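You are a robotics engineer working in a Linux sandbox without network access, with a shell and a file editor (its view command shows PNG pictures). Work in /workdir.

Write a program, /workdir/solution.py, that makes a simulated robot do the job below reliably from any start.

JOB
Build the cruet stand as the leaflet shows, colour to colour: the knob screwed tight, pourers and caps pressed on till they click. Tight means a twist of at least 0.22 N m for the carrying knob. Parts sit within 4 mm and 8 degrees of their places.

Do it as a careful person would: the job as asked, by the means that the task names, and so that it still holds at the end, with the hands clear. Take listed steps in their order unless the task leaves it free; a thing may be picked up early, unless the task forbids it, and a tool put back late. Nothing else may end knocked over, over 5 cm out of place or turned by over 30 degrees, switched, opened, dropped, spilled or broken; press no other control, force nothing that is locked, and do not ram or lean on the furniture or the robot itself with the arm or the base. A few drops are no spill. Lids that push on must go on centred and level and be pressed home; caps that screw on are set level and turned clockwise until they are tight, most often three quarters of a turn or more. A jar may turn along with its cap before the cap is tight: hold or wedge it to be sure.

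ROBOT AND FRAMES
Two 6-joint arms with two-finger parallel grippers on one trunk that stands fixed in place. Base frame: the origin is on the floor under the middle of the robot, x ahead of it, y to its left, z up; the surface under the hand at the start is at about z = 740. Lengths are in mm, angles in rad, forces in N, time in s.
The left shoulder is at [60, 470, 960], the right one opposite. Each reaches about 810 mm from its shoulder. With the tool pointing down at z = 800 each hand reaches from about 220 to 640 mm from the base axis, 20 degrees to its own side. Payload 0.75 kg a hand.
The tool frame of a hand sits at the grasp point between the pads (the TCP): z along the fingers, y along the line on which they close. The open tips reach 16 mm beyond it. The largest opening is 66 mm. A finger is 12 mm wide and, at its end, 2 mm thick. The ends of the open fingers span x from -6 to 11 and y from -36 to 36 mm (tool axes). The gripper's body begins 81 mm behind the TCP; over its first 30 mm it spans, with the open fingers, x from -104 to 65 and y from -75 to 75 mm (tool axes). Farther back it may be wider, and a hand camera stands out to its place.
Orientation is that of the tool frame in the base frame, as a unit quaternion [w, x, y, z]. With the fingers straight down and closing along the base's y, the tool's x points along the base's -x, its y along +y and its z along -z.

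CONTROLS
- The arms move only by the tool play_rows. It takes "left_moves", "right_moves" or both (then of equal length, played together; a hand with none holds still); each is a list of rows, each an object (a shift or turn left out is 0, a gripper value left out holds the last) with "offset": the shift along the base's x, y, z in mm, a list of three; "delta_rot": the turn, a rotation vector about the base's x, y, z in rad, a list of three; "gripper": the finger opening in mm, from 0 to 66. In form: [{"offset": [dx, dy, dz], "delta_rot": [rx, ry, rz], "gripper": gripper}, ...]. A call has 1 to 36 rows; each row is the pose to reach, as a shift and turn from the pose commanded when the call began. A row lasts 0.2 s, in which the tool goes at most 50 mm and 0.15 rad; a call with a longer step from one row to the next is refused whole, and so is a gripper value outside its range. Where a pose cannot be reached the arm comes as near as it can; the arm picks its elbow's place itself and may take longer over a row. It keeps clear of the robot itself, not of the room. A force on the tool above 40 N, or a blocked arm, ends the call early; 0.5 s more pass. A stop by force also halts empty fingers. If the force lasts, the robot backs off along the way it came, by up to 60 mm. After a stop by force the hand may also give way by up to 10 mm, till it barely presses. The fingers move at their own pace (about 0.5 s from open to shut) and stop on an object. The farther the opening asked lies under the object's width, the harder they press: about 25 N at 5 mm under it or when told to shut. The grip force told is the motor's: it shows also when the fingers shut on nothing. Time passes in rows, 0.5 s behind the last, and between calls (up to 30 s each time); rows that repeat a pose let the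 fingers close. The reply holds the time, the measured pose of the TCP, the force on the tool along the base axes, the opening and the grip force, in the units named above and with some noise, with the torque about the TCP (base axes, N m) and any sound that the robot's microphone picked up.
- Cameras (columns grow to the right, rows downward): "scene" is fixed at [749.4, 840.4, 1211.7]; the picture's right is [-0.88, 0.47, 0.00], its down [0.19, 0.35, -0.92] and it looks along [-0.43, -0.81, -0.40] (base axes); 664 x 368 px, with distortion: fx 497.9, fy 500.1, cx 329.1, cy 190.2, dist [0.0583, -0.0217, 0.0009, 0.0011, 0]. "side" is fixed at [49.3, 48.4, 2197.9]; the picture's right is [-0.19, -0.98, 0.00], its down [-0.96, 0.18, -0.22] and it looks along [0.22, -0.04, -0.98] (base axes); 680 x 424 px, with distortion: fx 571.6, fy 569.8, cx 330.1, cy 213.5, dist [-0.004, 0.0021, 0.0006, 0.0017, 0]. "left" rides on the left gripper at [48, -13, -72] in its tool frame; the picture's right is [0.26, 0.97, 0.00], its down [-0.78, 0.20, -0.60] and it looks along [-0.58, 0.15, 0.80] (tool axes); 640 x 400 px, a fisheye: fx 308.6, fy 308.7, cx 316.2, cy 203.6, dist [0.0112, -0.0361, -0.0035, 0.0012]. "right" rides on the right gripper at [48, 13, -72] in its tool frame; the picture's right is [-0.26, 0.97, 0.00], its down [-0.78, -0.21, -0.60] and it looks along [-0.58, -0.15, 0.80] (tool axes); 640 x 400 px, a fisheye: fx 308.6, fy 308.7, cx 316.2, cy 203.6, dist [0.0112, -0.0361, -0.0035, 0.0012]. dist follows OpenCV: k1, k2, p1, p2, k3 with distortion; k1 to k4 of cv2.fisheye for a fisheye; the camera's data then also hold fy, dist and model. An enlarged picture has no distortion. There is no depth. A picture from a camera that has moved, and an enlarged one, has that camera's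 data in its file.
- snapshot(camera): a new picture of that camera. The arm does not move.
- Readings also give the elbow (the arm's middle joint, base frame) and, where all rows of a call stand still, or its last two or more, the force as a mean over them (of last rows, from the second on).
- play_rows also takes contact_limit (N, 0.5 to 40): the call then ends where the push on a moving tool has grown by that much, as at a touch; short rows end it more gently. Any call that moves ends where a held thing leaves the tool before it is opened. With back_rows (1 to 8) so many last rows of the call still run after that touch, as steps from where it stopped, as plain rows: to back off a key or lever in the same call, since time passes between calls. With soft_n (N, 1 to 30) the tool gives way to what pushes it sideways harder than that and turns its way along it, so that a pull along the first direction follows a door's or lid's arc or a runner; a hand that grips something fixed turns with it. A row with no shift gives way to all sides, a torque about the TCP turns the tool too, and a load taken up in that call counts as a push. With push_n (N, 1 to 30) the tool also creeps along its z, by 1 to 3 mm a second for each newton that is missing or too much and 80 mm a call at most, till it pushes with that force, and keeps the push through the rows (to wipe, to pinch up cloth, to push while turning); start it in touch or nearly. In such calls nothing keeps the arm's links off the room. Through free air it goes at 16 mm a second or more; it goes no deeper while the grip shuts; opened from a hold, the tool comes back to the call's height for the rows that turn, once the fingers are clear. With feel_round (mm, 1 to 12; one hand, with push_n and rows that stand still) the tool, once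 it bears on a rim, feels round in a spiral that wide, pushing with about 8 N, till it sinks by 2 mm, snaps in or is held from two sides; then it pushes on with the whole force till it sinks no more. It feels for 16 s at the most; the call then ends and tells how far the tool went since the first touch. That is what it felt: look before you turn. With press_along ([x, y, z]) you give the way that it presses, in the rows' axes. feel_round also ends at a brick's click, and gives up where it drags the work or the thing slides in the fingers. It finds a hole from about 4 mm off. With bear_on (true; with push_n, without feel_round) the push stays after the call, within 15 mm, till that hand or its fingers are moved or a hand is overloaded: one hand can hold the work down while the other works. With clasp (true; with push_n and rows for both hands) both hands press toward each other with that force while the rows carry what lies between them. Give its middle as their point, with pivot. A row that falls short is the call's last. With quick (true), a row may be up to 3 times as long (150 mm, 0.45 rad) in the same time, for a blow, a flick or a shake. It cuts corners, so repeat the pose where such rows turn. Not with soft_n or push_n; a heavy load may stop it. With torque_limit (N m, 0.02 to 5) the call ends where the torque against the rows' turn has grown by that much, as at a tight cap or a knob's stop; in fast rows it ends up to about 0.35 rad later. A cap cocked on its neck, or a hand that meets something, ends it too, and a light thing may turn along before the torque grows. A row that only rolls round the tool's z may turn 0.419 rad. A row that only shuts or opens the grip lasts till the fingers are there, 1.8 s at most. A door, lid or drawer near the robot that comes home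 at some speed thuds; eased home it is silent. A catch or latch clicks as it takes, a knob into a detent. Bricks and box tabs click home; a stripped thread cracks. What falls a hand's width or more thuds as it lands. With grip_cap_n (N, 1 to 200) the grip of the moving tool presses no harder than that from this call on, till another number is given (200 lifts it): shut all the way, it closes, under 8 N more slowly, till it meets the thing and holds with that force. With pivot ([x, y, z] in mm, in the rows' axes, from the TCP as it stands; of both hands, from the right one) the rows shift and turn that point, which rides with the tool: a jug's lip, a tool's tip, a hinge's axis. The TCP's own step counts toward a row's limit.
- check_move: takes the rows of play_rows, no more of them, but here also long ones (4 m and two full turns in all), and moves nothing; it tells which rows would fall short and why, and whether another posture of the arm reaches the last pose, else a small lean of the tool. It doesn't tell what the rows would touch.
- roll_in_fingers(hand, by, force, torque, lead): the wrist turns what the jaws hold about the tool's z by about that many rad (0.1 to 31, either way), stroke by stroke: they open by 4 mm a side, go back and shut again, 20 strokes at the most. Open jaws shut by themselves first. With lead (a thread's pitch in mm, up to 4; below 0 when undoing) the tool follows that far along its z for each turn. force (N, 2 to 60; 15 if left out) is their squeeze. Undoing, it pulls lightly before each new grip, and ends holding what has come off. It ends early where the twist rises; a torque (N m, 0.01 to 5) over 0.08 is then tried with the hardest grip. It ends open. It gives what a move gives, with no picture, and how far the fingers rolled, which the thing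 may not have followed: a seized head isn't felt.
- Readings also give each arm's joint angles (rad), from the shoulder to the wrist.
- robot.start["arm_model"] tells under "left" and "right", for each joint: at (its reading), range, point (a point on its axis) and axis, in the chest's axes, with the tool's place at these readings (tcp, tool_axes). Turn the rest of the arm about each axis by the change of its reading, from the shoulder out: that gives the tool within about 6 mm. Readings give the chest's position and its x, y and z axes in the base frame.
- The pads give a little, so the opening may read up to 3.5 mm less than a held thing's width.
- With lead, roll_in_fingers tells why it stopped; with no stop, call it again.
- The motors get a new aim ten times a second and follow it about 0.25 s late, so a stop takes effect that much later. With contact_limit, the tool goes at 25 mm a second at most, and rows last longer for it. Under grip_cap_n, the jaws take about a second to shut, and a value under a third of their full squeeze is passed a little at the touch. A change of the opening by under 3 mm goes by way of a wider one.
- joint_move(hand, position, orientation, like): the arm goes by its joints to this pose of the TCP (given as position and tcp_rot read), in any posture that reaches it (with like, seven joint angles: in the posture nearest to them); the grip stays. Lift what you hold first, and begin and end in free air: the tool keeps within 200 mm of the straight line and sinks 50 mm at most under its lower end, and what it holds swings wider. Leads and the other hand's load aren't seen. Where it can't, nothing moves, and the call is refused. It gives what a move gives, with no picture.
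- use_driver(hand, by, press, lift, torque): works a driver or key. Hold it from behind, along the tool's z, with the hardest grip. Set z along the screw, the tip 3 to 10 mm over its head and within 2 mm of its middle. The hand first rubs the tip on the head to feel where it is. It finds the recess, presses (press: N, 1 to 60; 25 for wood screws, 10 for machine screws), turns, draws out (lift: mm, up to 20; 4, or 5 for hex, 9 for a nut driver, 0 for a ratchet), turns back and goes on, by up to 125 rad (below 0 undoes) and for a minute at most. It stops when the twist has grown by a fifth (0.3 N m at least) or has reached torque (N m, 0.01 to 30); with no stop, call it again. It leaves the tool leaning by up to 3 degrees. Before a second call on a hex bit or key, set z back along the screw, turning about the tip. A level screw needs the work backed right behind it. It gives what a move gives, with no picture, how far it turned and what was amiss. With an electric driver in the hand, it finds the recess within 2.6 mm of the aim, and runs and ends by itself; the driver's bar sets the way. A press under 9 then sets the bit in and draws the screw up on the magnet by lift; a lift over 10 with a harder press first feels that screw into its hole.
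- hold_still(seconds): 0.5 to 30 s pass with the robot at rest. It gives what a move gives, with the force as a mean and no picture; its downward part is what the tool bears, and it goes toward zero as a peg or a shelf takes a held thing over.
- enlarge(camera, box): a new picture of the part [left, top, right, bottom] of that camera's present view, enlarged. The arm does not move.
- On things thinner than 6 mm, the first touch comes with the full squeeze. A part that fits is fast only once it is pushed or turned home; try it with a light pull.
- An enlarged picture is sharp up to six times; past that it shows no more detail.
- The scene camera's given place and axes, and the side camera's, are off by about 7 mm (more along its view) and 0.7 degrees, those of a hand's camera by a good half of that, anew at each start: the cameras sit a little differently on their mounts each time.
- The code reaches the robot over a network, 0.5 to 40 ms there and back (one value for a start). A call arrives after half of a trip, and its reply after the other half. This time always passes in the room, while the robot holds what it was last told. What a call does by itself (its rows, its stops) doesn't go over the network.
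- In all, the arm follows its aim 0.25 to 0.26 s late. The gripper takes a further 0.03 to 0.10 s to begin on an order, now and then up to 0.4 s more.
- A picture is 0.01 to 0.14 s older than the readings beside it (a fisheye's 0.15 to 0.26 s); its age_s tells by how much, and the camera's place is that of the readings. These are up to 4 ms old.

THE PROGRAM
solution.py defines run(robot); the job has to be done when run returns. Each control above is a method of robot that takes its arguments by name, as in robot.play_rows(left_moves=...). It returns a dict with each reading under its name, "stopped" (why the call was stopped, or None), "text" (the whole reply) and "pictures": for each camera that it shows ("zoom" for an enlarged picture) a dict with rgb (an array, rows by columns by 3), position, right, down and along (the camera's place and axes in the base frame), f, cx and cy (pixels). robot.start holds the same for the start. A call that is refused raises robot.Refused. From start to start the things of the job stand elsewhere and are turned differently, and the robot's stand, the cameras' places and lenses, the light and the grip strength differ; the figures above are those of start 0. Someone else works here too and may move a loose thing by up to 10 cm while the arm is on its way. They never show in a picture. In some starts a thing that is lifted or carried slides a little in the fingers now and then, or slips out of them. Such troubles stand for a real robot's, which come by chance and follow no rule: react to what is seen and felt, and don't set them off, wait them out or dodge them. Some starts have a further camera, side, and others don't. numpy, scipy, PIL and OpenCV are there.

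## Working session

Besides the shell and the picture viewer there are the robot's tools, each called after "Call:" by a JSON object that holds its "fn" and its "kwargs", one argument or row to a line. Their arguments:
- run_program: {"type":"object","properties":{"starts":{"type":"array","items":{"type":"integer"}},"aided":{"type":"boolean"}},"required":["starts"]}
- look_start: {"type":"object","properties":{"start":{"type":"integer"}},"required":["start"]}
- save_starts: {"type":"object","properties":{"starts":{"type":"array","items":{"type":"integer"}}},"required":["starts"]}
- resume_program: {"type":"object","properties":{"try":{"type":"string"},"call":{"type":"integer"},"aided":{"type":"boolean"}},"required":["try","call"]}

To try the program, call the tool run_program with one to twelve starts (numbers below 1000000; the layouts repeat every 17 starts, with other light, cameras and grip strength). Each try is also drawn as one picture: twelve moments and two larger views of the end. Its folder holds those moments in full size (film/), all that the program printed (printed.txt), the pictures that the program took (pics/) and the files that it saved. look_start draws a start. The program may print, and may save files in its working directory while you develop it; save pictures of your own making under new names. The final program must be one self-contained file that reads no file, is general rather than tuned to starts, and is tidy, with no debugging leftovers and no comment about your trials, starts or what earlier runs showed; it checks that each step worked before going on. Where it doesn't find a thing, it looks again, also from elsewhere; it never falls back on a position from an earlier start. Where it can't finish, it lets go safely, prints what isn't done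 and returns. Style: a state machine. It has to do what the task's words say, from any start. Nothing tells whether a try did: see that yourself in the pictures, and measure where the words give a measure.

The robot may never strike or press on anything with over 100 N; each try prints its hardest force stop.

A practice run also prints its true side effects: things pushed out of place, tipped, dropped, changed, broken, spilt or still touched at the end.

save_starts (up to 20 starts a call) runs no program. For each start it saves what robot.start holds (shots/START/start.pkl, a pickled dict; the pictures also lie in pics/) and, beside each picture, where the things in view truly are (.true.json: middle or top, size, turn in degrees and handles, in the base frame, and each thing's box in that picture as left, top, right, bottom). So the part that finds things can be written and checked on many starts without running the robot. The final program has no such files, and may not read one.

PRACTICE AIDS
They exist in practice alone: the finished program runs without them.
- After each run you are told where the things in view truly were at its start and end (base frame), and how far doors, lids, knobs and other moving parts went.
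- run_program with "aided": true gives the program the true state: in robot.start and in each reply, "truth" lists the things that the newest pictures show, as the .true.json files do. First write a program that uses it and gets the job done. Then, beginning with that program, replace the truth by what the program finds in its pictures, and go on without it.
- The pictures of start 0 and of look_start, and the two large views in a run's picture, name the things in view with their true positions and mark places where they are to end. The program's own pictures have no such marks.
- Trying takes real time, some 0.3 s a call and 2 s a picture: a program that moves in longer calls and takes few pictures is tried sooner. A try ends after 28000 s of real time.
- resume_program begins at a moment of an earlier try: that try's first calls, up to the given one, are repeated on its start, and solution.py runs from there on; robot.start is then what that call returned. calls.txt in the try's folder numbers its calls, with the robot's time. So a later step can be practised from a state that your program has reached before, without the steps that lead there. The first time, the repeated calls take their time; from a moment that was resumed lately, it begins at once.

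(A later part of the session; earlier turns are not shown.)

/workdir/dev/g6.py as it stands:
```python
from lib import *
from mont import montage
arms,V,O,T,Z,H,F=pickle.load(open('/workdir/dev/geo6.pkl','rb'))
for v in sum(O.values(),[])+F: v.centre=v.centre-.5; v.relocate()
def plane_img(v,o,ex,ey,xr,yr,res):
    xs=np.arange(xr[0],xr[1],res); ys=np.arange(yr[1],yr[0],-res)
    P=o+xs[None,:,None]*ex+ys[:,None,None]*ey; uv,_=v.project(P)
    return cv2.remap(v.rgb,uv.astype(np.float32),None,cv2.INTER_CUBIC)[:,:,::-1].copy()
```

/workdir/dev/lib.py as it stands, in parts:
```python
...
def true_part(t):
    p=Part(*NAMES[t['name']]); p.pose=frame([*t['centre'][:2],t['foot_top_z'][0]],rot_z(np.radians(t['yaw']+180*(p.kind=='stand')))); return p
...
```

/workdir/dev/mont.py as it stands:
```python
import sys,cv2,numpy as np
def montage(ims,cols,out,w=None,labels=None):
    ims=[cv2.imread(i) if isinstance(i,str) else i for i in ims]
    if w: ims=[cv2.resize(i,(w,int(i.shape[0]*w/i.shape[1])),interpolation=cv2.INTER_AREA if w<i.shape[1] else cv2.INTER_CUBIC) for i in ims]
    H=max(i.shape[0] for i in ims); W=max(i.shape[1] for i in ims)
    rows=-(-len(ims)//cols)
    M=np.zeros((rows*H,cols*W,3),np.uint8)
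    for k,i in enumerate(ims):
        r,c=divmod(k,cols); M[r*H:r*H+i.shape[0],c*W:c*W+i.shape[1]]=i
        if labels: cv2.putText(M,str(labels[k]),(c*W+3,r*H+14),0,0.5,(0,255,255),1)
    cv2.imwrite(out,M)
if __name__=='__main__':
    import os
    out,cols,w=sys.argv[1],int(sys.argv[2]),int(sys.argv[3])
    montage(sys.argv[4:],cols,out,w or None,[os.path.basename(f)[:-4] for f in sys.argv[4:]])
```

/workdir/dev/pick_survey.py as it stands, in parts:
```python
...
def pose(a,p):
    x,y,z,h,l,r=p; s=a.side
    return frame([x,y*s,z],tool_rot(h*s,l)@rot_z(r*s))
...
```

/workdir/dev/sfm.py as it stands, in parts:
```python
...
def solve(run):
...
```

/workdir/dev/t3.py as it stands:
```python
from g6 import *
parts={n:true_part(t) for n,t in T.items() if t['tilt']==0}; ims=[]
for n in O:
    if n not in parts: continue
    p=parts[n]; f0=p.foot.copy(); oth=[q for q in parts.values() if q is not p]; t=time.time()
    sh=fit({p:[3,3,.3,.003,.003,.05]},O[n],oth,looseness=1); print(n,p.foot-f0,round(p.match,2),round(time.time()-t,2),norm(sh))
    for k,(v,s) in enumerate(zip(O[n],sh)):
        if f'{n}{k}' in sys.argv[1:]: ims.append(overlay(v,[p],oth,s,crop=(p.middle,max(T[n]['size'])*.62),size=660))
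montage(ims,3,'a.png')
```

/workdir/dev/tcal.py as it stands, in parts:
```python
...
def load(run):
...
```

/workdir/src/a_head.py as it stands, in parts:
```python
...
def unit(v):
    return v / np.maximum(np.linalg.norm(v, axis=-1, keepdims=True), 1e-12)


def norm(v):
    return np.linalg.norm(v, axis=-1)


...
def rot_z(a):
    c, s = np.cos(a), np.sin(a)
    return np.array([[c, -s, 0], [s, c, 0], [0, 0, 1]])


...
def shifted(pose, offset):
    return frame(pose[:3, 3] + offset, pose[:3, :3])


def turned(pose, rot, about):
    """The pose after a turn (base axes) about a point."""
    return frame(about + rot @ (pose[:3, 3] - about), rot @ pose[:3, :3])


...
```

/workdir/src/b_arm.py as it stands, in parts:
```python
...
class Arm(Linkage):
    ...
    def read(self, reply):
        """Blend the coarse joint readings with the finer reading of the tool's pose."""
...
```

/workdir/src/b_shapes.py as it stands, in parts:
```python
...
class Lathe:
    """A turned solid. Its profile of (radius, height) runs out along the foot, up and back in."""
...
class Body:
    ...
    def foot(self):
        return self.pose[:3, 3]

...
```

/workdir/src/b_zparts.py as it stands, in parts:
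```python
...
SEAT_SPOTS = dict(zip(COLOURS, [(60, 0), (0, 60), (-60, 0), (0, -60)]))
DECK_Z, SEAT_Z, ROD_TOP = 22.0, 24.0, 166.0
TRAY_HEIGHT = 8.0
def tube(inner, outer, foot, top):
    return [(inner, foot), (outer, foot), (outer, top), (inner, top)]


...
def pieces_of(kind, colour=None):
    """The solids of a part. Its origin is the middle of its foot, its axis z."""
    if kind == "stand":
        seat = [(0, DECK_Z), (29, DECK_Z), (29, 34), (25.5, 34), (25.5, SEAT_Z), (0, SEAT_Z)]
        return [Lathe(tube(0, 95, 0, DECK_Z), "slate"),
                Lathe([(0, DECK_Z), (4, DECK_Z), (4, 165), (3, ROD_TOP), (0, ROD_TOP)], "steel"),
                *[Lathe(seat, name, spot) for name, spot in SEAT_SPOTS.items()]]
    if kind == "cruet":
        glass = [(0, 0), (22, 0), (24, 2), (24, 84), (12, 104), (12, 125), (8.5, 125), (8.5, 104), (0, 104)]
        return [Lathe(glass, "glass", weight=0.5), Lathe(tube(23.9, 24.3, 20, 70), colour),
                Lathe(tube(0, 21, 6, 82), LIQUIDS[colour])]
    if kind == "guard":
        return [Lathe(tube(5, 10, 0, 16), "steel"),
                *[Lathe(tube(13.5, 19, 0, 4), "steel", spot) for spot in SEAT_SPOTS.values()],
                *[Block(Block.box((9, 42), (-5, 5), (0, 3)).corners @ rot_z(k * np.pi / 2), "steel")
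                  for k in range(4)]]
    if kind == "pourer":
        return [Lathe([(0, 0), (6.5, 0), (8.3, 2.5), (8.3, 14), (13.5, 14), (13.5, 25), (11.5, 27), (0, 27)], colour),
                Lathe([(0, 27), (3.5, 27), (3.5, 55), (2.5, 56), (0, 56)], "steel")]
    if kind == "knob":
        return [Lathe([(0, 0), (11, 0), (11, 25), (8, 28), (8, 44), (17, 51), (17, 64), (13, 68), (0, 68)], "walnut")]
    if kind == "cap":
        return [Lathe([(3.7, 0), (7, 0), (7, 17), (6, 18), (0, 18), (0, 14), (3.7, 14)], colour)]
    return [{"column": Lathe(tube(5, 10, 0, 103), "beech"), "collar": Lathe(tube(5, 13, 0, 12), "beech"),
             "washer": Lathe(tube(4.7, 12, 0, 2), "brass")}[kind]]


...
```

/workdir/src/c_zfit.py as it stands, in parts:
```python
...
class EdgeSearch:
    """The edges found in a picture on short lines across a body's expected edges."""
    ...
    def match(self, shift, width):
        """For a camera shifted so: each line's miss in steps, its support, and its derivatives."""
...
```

View /workdir/dev/a.png

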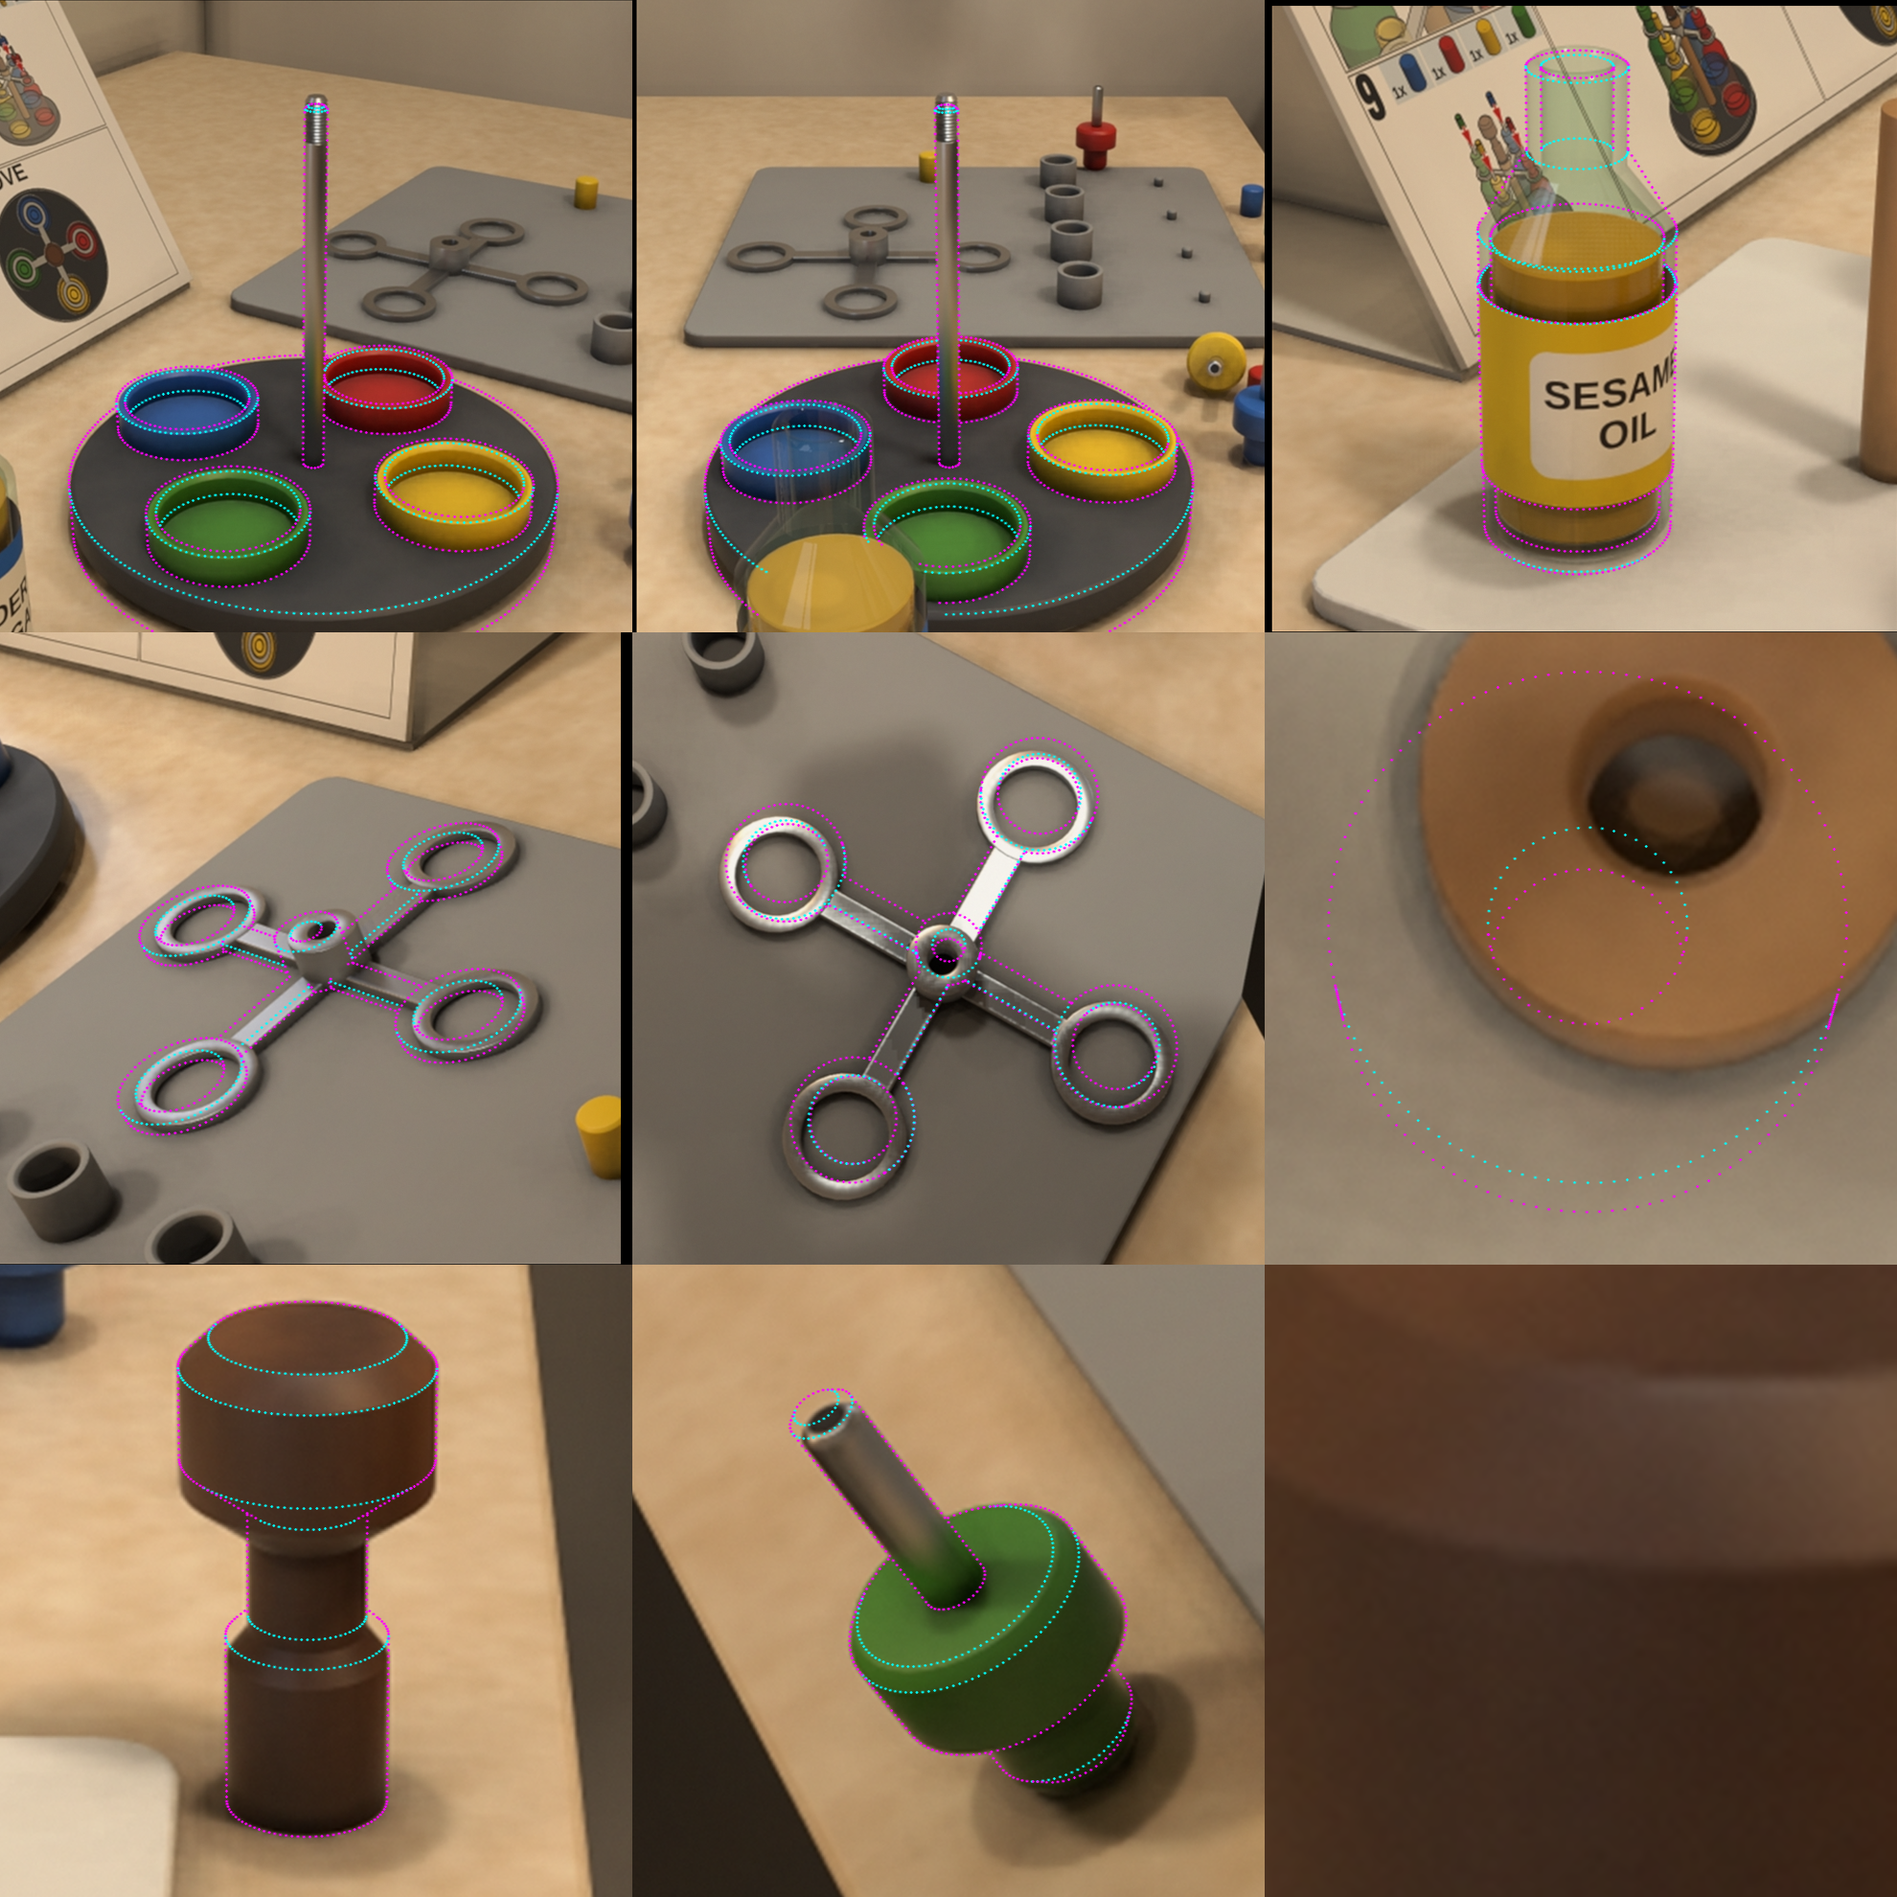

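```bash
cd /workdir/dev; cat > t4.py <<'E'
from lib import *
for s in ['geo']+list(range(170,187)):
    if s=='geo': arms,V,O,T,*_=pickle.load(open('geo6.pkl','rb'))
    else: arms,V,T,X=pickle.load(open(f'sv/{s}.pkl','rb'))
    parts={n:true_part(t) for n,t in T.items() if t['tilt']==0}; A=[];B=[];D=[]; t=time.time()
    for n,p in parts.items():
        if p.kind in('guard','stand','washer'): continue
        A.append(p.foot.copy()); oth=[q for q in parts.values() if q is not p]
        fit({p:[8,8,3,.003,.003,.05]},V,oth,reach=10,looseness=.3); B.append(p.foot.copy())
        if abs(p.foot[1])<200:
            f=[]
            for a in arms: fit({p:[8,8,.01,.003,.003,.05]},[v for v in V if v.arm is a],oth,reach=3,looseness=.3); f.append(p.foot.copy())
            D.append(f[0]-f[1])
    A=np.array(A);B=np.array(B); M=cv2.estimateAffinePartial2D(A[:,:2]-[450,0],B[:,:2]-[450,0],method=cv2.LMEDS)[0]
    print(s,M[:,2],(M[:,0]-[1,0])*1e3,'z',np.median((B-A)[:,2]).round(1),'res',np.percentile(norm((A[:,:2]-[450,0])@M[:,:2].T+M[:,2]-B[:,:2]+[450,0]),[50,100]),'L-R',np.median(D,0)[:2],round(time.time()-t,1))
E
python t4.py
```

```text
geo [ 3.55 -4.95] [ 1.61 -7.54] z -0.2 res [0.23 1.73] L-R [-0.13 -0.02] 5.7
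170 [-0.69 -1.33] [ 1.76 -5.02] z -0.3 res [0.16 0.38] L-R [ 0.14 -0.2 ] 7.9
171 [1.56 1.46] [-0.11  2.34] z -0.0 res [0.12 0.47] L-R [ 0.   -0.05] 9.1
172 [ 4.75 -0.37] [-0.05  0.11] z -0.2 res [0.27 0.63] L-R [-0.2  -0.37] 8.2
173 [2.44 4.21] [-0.12  8.05] z -0.4 res [0.24 2.33] L-R [ 0.22 -0.77] 7.7
174 [-5.65  1.35] [-0.18  6.89] z -0.5 res [0.2  0.28] L-R [-0.04 -0.31] 6.0
175 [ 2.81 -5.62] [  1.91 -13.26] z -0.3 res [0.32 1.7 ] L-R [ 0.   -0.22] 8.0
176 [ 3.3  -4.88] [-0.34 -6.69] z -0.1 res [0.18 0.7 ] L-R [ 0.02 -0.38] 8.0
177 [ 2.38 -8.46] [ -0.59 -11.47] z 0.0 res [0.32 7.07] L-R [ 0.22 -0.85] 4.4
178 [ 5.27 -0.55] [0.99 1.67] z -0.2 res [0.19 0.51] L-R [-0.05 -0.6 ] 8.7
179 [8.11 1.39] [ 2.14 -0.85] z -2.6 res [0.48 8.72] L-R [-0.15 -1.06] 9.5
180 [-2.82  1.55] [-0.03  4.77] z -0.2 res [0.26 0.55] L-R [-0.08 -0.15] 8.1
181 [-2.72  2.95] [ 2.17 11.54] z -0.1 res [0.19 0.62] L-R [-0.34 -0.26] 6.2
182 [-0.05  1.31] [0.   5.79] z -0.4 res [0.23 0.68] L-R [ 0.2  -0.77] 7.1
183 [1.04 2.72] [0.34 1.05] z -0.3 res [0.15 0.65] L-R [ 0.22 -0.15] 7.5
184 [5.03 3.71] [1.33 7.14] z -1.6 res [0.26 6.87] L-R [ 0.02 -0.35] 7.3
185 [4.65 0.98] [-0.41  5.17] z 0.1 res [0.29 0.48] L-R [ 0.45 -0.49] 7.9
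186 [ 3.38 -2.33] [ 0.03 -6.94] z -0.3 res [0.16 0.5 ] L-R [ 0.35 -0.4 ] 6.6
```

```bash
cd /workdir/dev; python - <<'E'
s=open('../src/b_zparts.py').read()
s=s.replace("22.0, 24.0, 166.0","20.0, 20.0, 166.0").replace("seat = [(0, DECK_Z), (29, DECK_Z), (29, 34), (25.5, 34), (25.5, SEAT_Z), (0, SEAT_Z)]","seat = [(0, 19), (28.5, 19), (28.5, 32), (26, 32), (25, 30), (25, SEAT_Z), (0, SEAT_Z)]")
s=s.replace("Lathe(tube(0, 95, 0, DECK_Z)","Lathe([(0, 0), (95, 0), (95, 18), (93, DECK_Z), (0, DECK_Z)]")
s=s.replace("(11, 25), (8, 28), (8, 44), (17, 51)","(11, 22), (8, 26), (8, 40), (17, 48)")
s=s.replace("(24, 84), (12, 104), (12, 125), (8.5, 125), (8.5, 104), (0, 104)","(24, 82), (12, 102), (12, 125), (8.5, 125), (8.5, 102), (0, 102)")
open('../src/b_zparts.py','w').write(s)
s=open('t3.py').read()
s=s.replace("ims=[]\n","ims=[]\nfor p in parts.values(): p.pose=shifted(turned(p.pose,rot_z(-.0075),np.array([450,0,0])),[3.55,-4.95,0])\n")
s=s.replace("[3,3,.3,.003,.003,.05]},O[n],oth,looseness=1)","[1,1,.1,.003,.003,.05]},O[n],oth,reach=3,looseness=.3)").replace("*.62),size=660","*.56),size=640")
open('t3.py','w').write(s)
E
python t3.py 'cruet stand0' 'cruet stand2' 'sesame oil cruet0' 'neck guard0' 'neck guard2' 'carrying knob1' 'green pourer1' 'beech collar1' 'green dust cap0'
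```

```text
cruet stand [-0.34  0.41 -0.54] 0.77 0.12 [2.03 1.19 1.77]
olive oil cruet [-1.11  0.61 -0.05] 0.74 0.08 [0.75 0.39 0.21]
sesame oil cruet [-0.23  0.48 -0.15] 0.74 0.07 [0.81 1.5  0.29 1.14]
wine vinegar cruet [-0.37  0.25 -0.2 ] 0.73 0.07 [1.68 0.58 0.33 0.57]
cider vinegar cruet [-0.82  1.02 -0.18] 0.76 0.07 [1.07 0.61 0.92 0.63]
beech column [-0.49 -0.08  0.16] 0.86 0.04 [0.75 1.15 0.58 0.65]
neck guard [-0.06 -0.38 -0.12] 0.76 0.08 [0.63 0.49 0.38]
beech collar [-0.19  0.19 -0.  ] 0.85 0.04 [0.   0.13 0.15]
brass washer [-0.52 -0.04  0.09] 0.88 0.04 [0.78 0.44 0.21]
carrying knob [-0.62  0.11  0.05] 0.86 0.05 [0.97 0.32 0.48 0.71]
green pourer [-0.07 -0.23  0.05] 0.79 0.03 [0.56 0.27 0.24]
green dust cap [-0.36  0.09  0.07] 0.87 0.03 [1.15 0.   0.46 0.59]
yellow dust cap [-0.19 -0.64 -0.05] 0.87 0.03 [0.51 0.17 0.45]
```

View /workdir/dev/a.png

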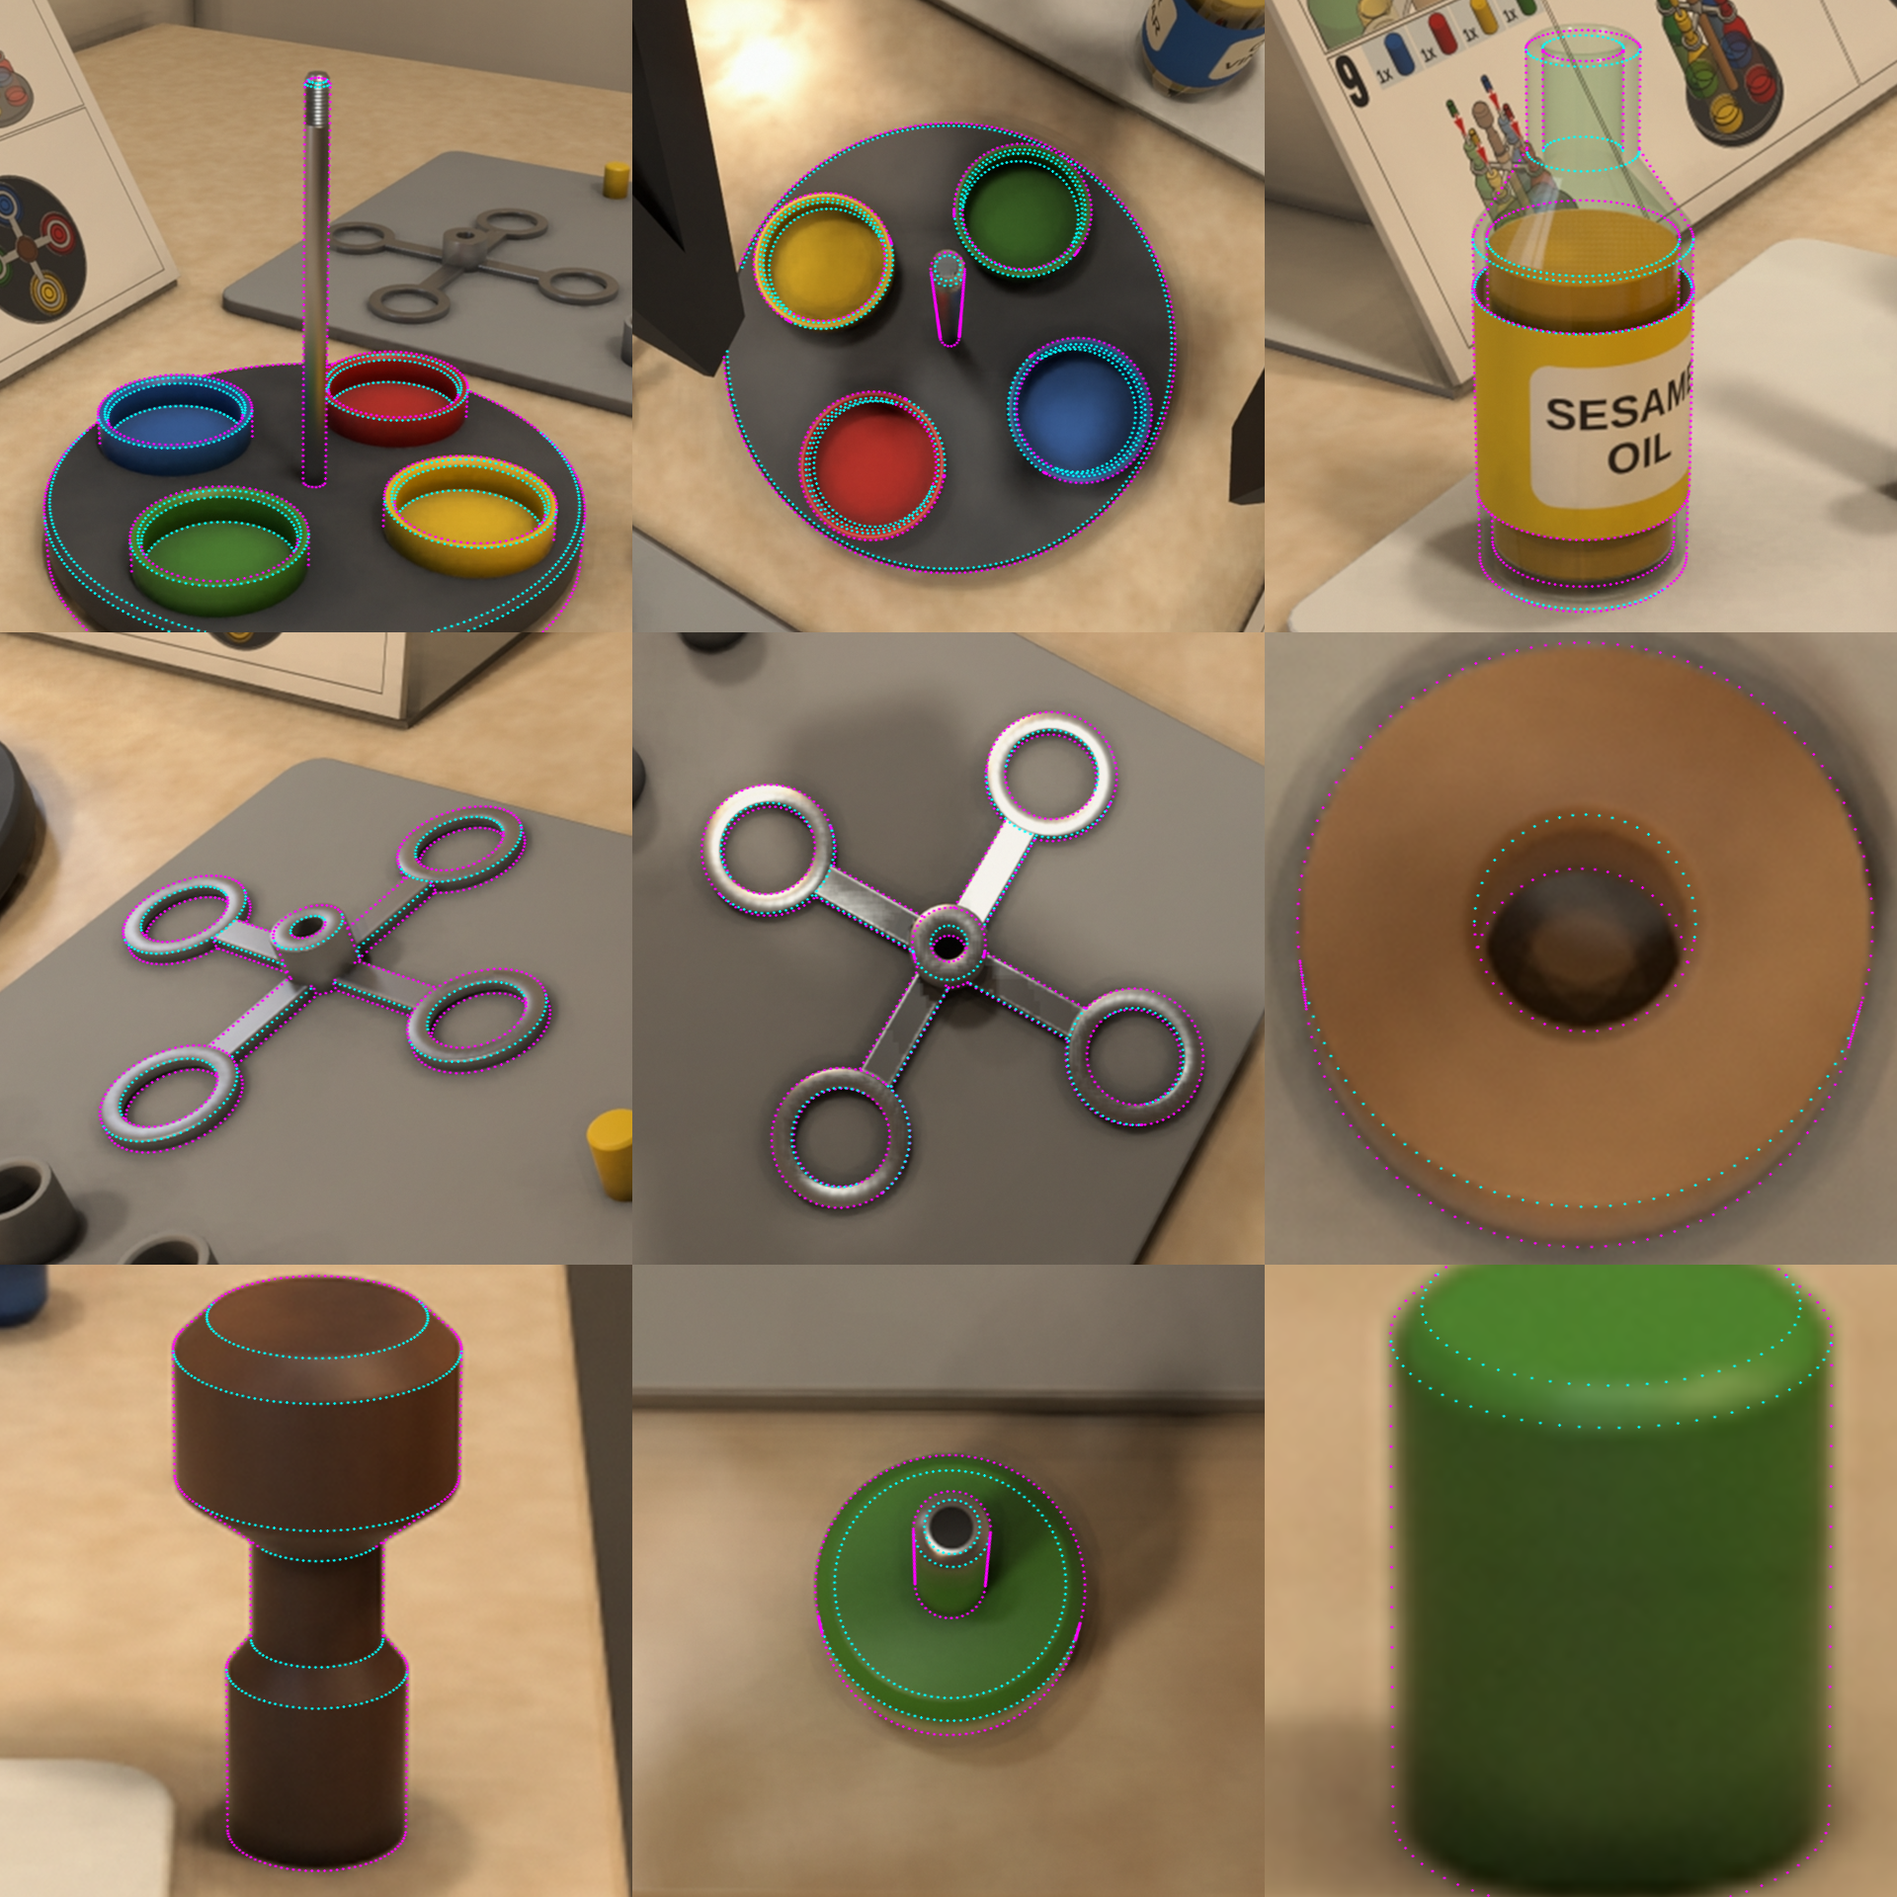

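```bash
cd /workdir/dev; python - <<'E'
s=open('../src/b_zparts.py').read()
s=s.replace("20.0, 20.0, 166.0","18.0, 18.5, 166.0").replace("[(0, 19), (28.5, 19), (28.5, 32), (26, 32), (25, 30),","[(0, DECK_Z), (28.5, DECK_Z), (28.5, 30), (26, 30), (25, 28.5),").replace("(95, 18), (93","(95, 16), (93")
s=s.replace("tube(23.9, 24.3, 20, 70)","tube(23.9, 24.3, 19, 69)").replace("tube(0, 21, 6, 82)","tube(0, 21, 5, 80)")
open('../src/b_zparts.py','w').write(s)
E
cat > t5.py <<'E'
from g6 import *
parts={n:true_part(t) for n,t in T.items() if t['tilt']==0}; D={}
for p in parts.values(): p.pose=shifted(turned(p.pose,rot_z(-.0075),np.array([450,0,0])),[3.3,-4.8,0])
for n in O:
    if n not in parts: continue
    p=parts[n]; oth=[q for q in parts.values() if q is not p]; vs=O[n]+V
    sh=fit({p:[1,1,.001,.001,.001,.05]},vs,oth,reach=3,looseness=.12)
    for v,s in zip(vs,sh):
        if v not in O[n]: continue
        S=EdgeSearch(p,v,2.5,[p,*oth,*v.hands])
        if not len(S.local): continue
        miss,J,P=S.match(s,4); L=S.local.copy()
        if p.kind in('stand','guard'):
            for sp in SEAT_SPOTS.values(): m=norm(L[:,:2]-sp)<(30 if p.kind=='stand' else 19.1); L[m,:2]-=sp
        rad=unit(L*[1,1,0])@p.pose[:3,:3].T; verts={tuple(x) for q in p.pieces if isinstance(q,Lathe) for x in q.starts.round(1)}
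        for l,m,j,r,w in zip(L,miss,J,rad,S.support/S.weight):
            key=(round(norm(l[:2]),1),round(l[2],1))
            if key not in verts: key=(key[0],-1)
            D.setdefault((p.kind,)+key,[]).append((j@r*S.step/(v.f/norm(p.middle-v.eye)),j[2]*S.step/(v.f/norm(p.middle-v.eye)),m*S.step/(v.f/norm(p.middle-v.eye)),w))
for k in sorted(D):
    a=np.array(D[k]); w=a[:,3]
    if len(a)<14: continue
    for it in range(8):
        x=np.linalg.solve((a[:,:2].T*w)@a[:,:2]+np.eye(2)*.3,(a[:,:2].T*w)@a[:,2]); r=a[:,2]-a[:,:2]@x; w=a[:,3]/(1+(r/.2)**2)
    print(k[0],k[1],k[2],'n',len(a),'d',x,'q',w.mean().round(2))
E
python t5.py
```

```text
cap 6.0 18.0 n 313 d [ 0.39 -0.22] q 0.59
cap 7.0 -1 n 236 d [-0.09  0.04] q 0.68
cap 7.0 0.0 n 166 d [-0.05  0.31] q 0.69
cap 7.0 17.0 n 336 d [-0.09  0.11] q 0.67
collar 5.0 0.0 n 41 d [0.01 0.01] q 0.64
collar 5.0 12.0 n 90 d [-0.15  0.28] q 0.61
collar 13.0 -1 n 56 d [ 0.16 -0.  ] q 0.83
collar 13.0 0.0 n 91 d [-0.09  0.19] q 0.79
collar 13.0 12.0 n 212 d [ 0.21 -0.43] q 0.79
column 5.0 103.0 n 88 d [-0.09 -0.09] q 0.55
column 10.0 -1 n 384 d [-0.09 -0.  ] q 0.71
column 10.0 0.0 n 70 d [-0.14  0.33] q 0.71
column 10.0 103.0 n 148 d [-0.09  0.07] q 0.68
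cruet 8.5 -1 n 240 d [-0.1   0.02] q 0.64
cruet 8.5 102.0 n 207 d [-0.45  0.11] q 0.29
cruet 8.5 125.0 n 390 d [0.14 0.27] q 0.44
cruet 12.0 -1 n 240 d [-0.22  0.02] q 0.7
cruet 12.0 102.0 n 230 d [0.17 0.04] q 0.45
cruet 12.0 125.0 n 510 d [-0.14  0.13] q 0.47
cruet 21.0 -1 n 528 d [-0.07  0.03] q 0.62
cruet 21.0 5.0 n 200 d [-0.11  0.49] q 0.53
cruet 21.0 80.0 n 810 d [ 0.19 -0.58] q 0.55
cruet 22.0 -0.0 n 98 d [-0.02  0.68] q 0.41
cruet 23.9 19.0 n 62 d [ 0.25 -0.07] q 0.66
cruet 23.9 69.0 n 694 d [0.01 0.07] q 0.69
cruet 24.0 -1 n 214 d [-0.14  0.  ] q 0.72
cruet 24.0 2.0 n 328 d [-0.57 -0.  ] q 0.55
cruet 24.0 82.0 n 718 d [-0.   -0.15] q 0.45
cruet 24.3 -1 n 523 d [-0.27  0.05] q 0.66
cruet 24.3 19.0 n 356 d [-0.28 -0.22] q 0.65
cruet 24.3 69.0 n 749 d [-0.2   0.13] q 0.65
guard 5.0 16.0 n 45 d [-0.29  0.05] q 0.58
guard 10.0 -1 n 21 d [ 0.39 -0.  ] q 0.57
guard 10.0 16.0 n 66 d [ 0.33 -0.07] q 0.48
guard 12.1 -1 n 31 d [-0.33  0.18] q 0.46
guard 13.5 0.0 n 160 d [0.24 0.19] q 0.68
guard 13.5 4.0 n 312 d [-0.   -0.11] q 0.68
guard 16.0 -1 n 34 d [-0.61  0.11] q 0.57
guard 19.0 -1 n 22 d [-0.07  0.  ] q 0.64
guard 19.0 0.0 n 148 d [-0.25  0.08] q 0.55
guard 19.0 4.0 n 408 d [-0.07 -0.11] q 0.63
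guard 19.9 -1 n 35 d [-0.64  0.13] q 0.52
guard 24.0 -1 n 35 d [-0.6   0.24] q 0.54
guard 28.0 -1 n 36 d [-0.61  0.23] q 0.56
guard 32.1 -1 n 36 d [-0.6   0.21] q 0.55
guard 36.2 -1 n 36 d [-0.54  0.27] q 0.58
guard 40.2 -1 n 35 d [-0.51  0.3 ] q 0.53
knob 8.0 -1 n 28 d [-0.13  0.  ] q 0.75
knob 8.0 26.0 n 38 d [-0.02  0.12] q 0.64
knob 8.0 40.0 n 25 d [0.08 0.1 ] q 0.8
knob 11.0 -1 n 52 d [-0.17 -0.  ] q 0.67
knob 11.0 -0.0 n 63 d [-0.19  0.21] q 0.69
knob 11.0 22.0 n 60 d [-0.13  0.01] q 0.57
knob 13.0 68.0 n 228 d [-0.09  0.09] q 0.76
knob 17.0 -1 n 80 d [-0.14  0.  ] q 0.8
knob 17.0 48.0 n 129 d [-0.22 -0.84] q 0.64
knob 17.0 64.0 n 234 d [-0.06  0.1 ] q 0.62
pourer 2.5 56.0 n 57 d [-0.11 -0.19] q 0.71
pourer 3.5 -1 n 126 d [-0.13  0.01] q 0.67
pourer 3.5 27.0 n 34 d [-0.05  0.12] q 0.68
pourer 3.5 55.0 n 66 d [-0.4 -0.3] q 0.61
pourer 8.3 2.5 n 23 d [-0.16 -1.06] q 0.61
pourer 11.5 27.0 n 177 d [0.59 0.13] q 0.57
pourer 13.5 -1 n 48 d [-0.08  0.  ] q 0.73
pourer 13.5 14.0 n 93 d [-0.25 -0.04] q 0.66
pourer 13.5 25.0 n 193 d [-0.02 -0.04] q 0.68
stand 3.0 166.0 n 30 d [-0.08 -0.01] q 0.49
stand 4.0 -1 n 138 d [-0.13 -0.02] q 0.69
stand 4.0 18.0 n 16 d [-0.08  0.26] q 0.71
stand 4.0 165.0 n 25 d [-0.03 -0.3 ] q 0.6
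stand 25.0 18.5 n 183 d [ 0.29 -0.28] q 0.7
stand 25.0 28.5 n 286 d [-0.03 -0.37] q 0.66
stand 26.0 30.0 n 386 d [0.26 0.22] q 0.39
stand 28.5 -1 n 44 d [-0.12  0.  ] q 0.53
stand 28.5 18.0 n 174 d [-0.38  0.01] q 0.56
stand 28.5 30.0 n 419 d [-0.21  0.  ] q 0.68
stand 93.0 18.0 n 238 d [0.39 0.27] q 0.49
stand 95.0 0.0 n 48 d [-0.15 -0.  ] q 0.51
stand 95.0 16.0 n 205 d [-0.19 -0.07] q 0.67
washer 4.7 0.0 n 58 d [-0.18  0.24] q 0.72
washer 4.7 2.0 n 126 d [-0.29  0.11] q 0.64
washer 12.0 0.0 n 129 d [-0.22  0.17] q 0.63
washer 12.0 2.0 n 286 d [-0.08 -0.2 ] q 0.69
```

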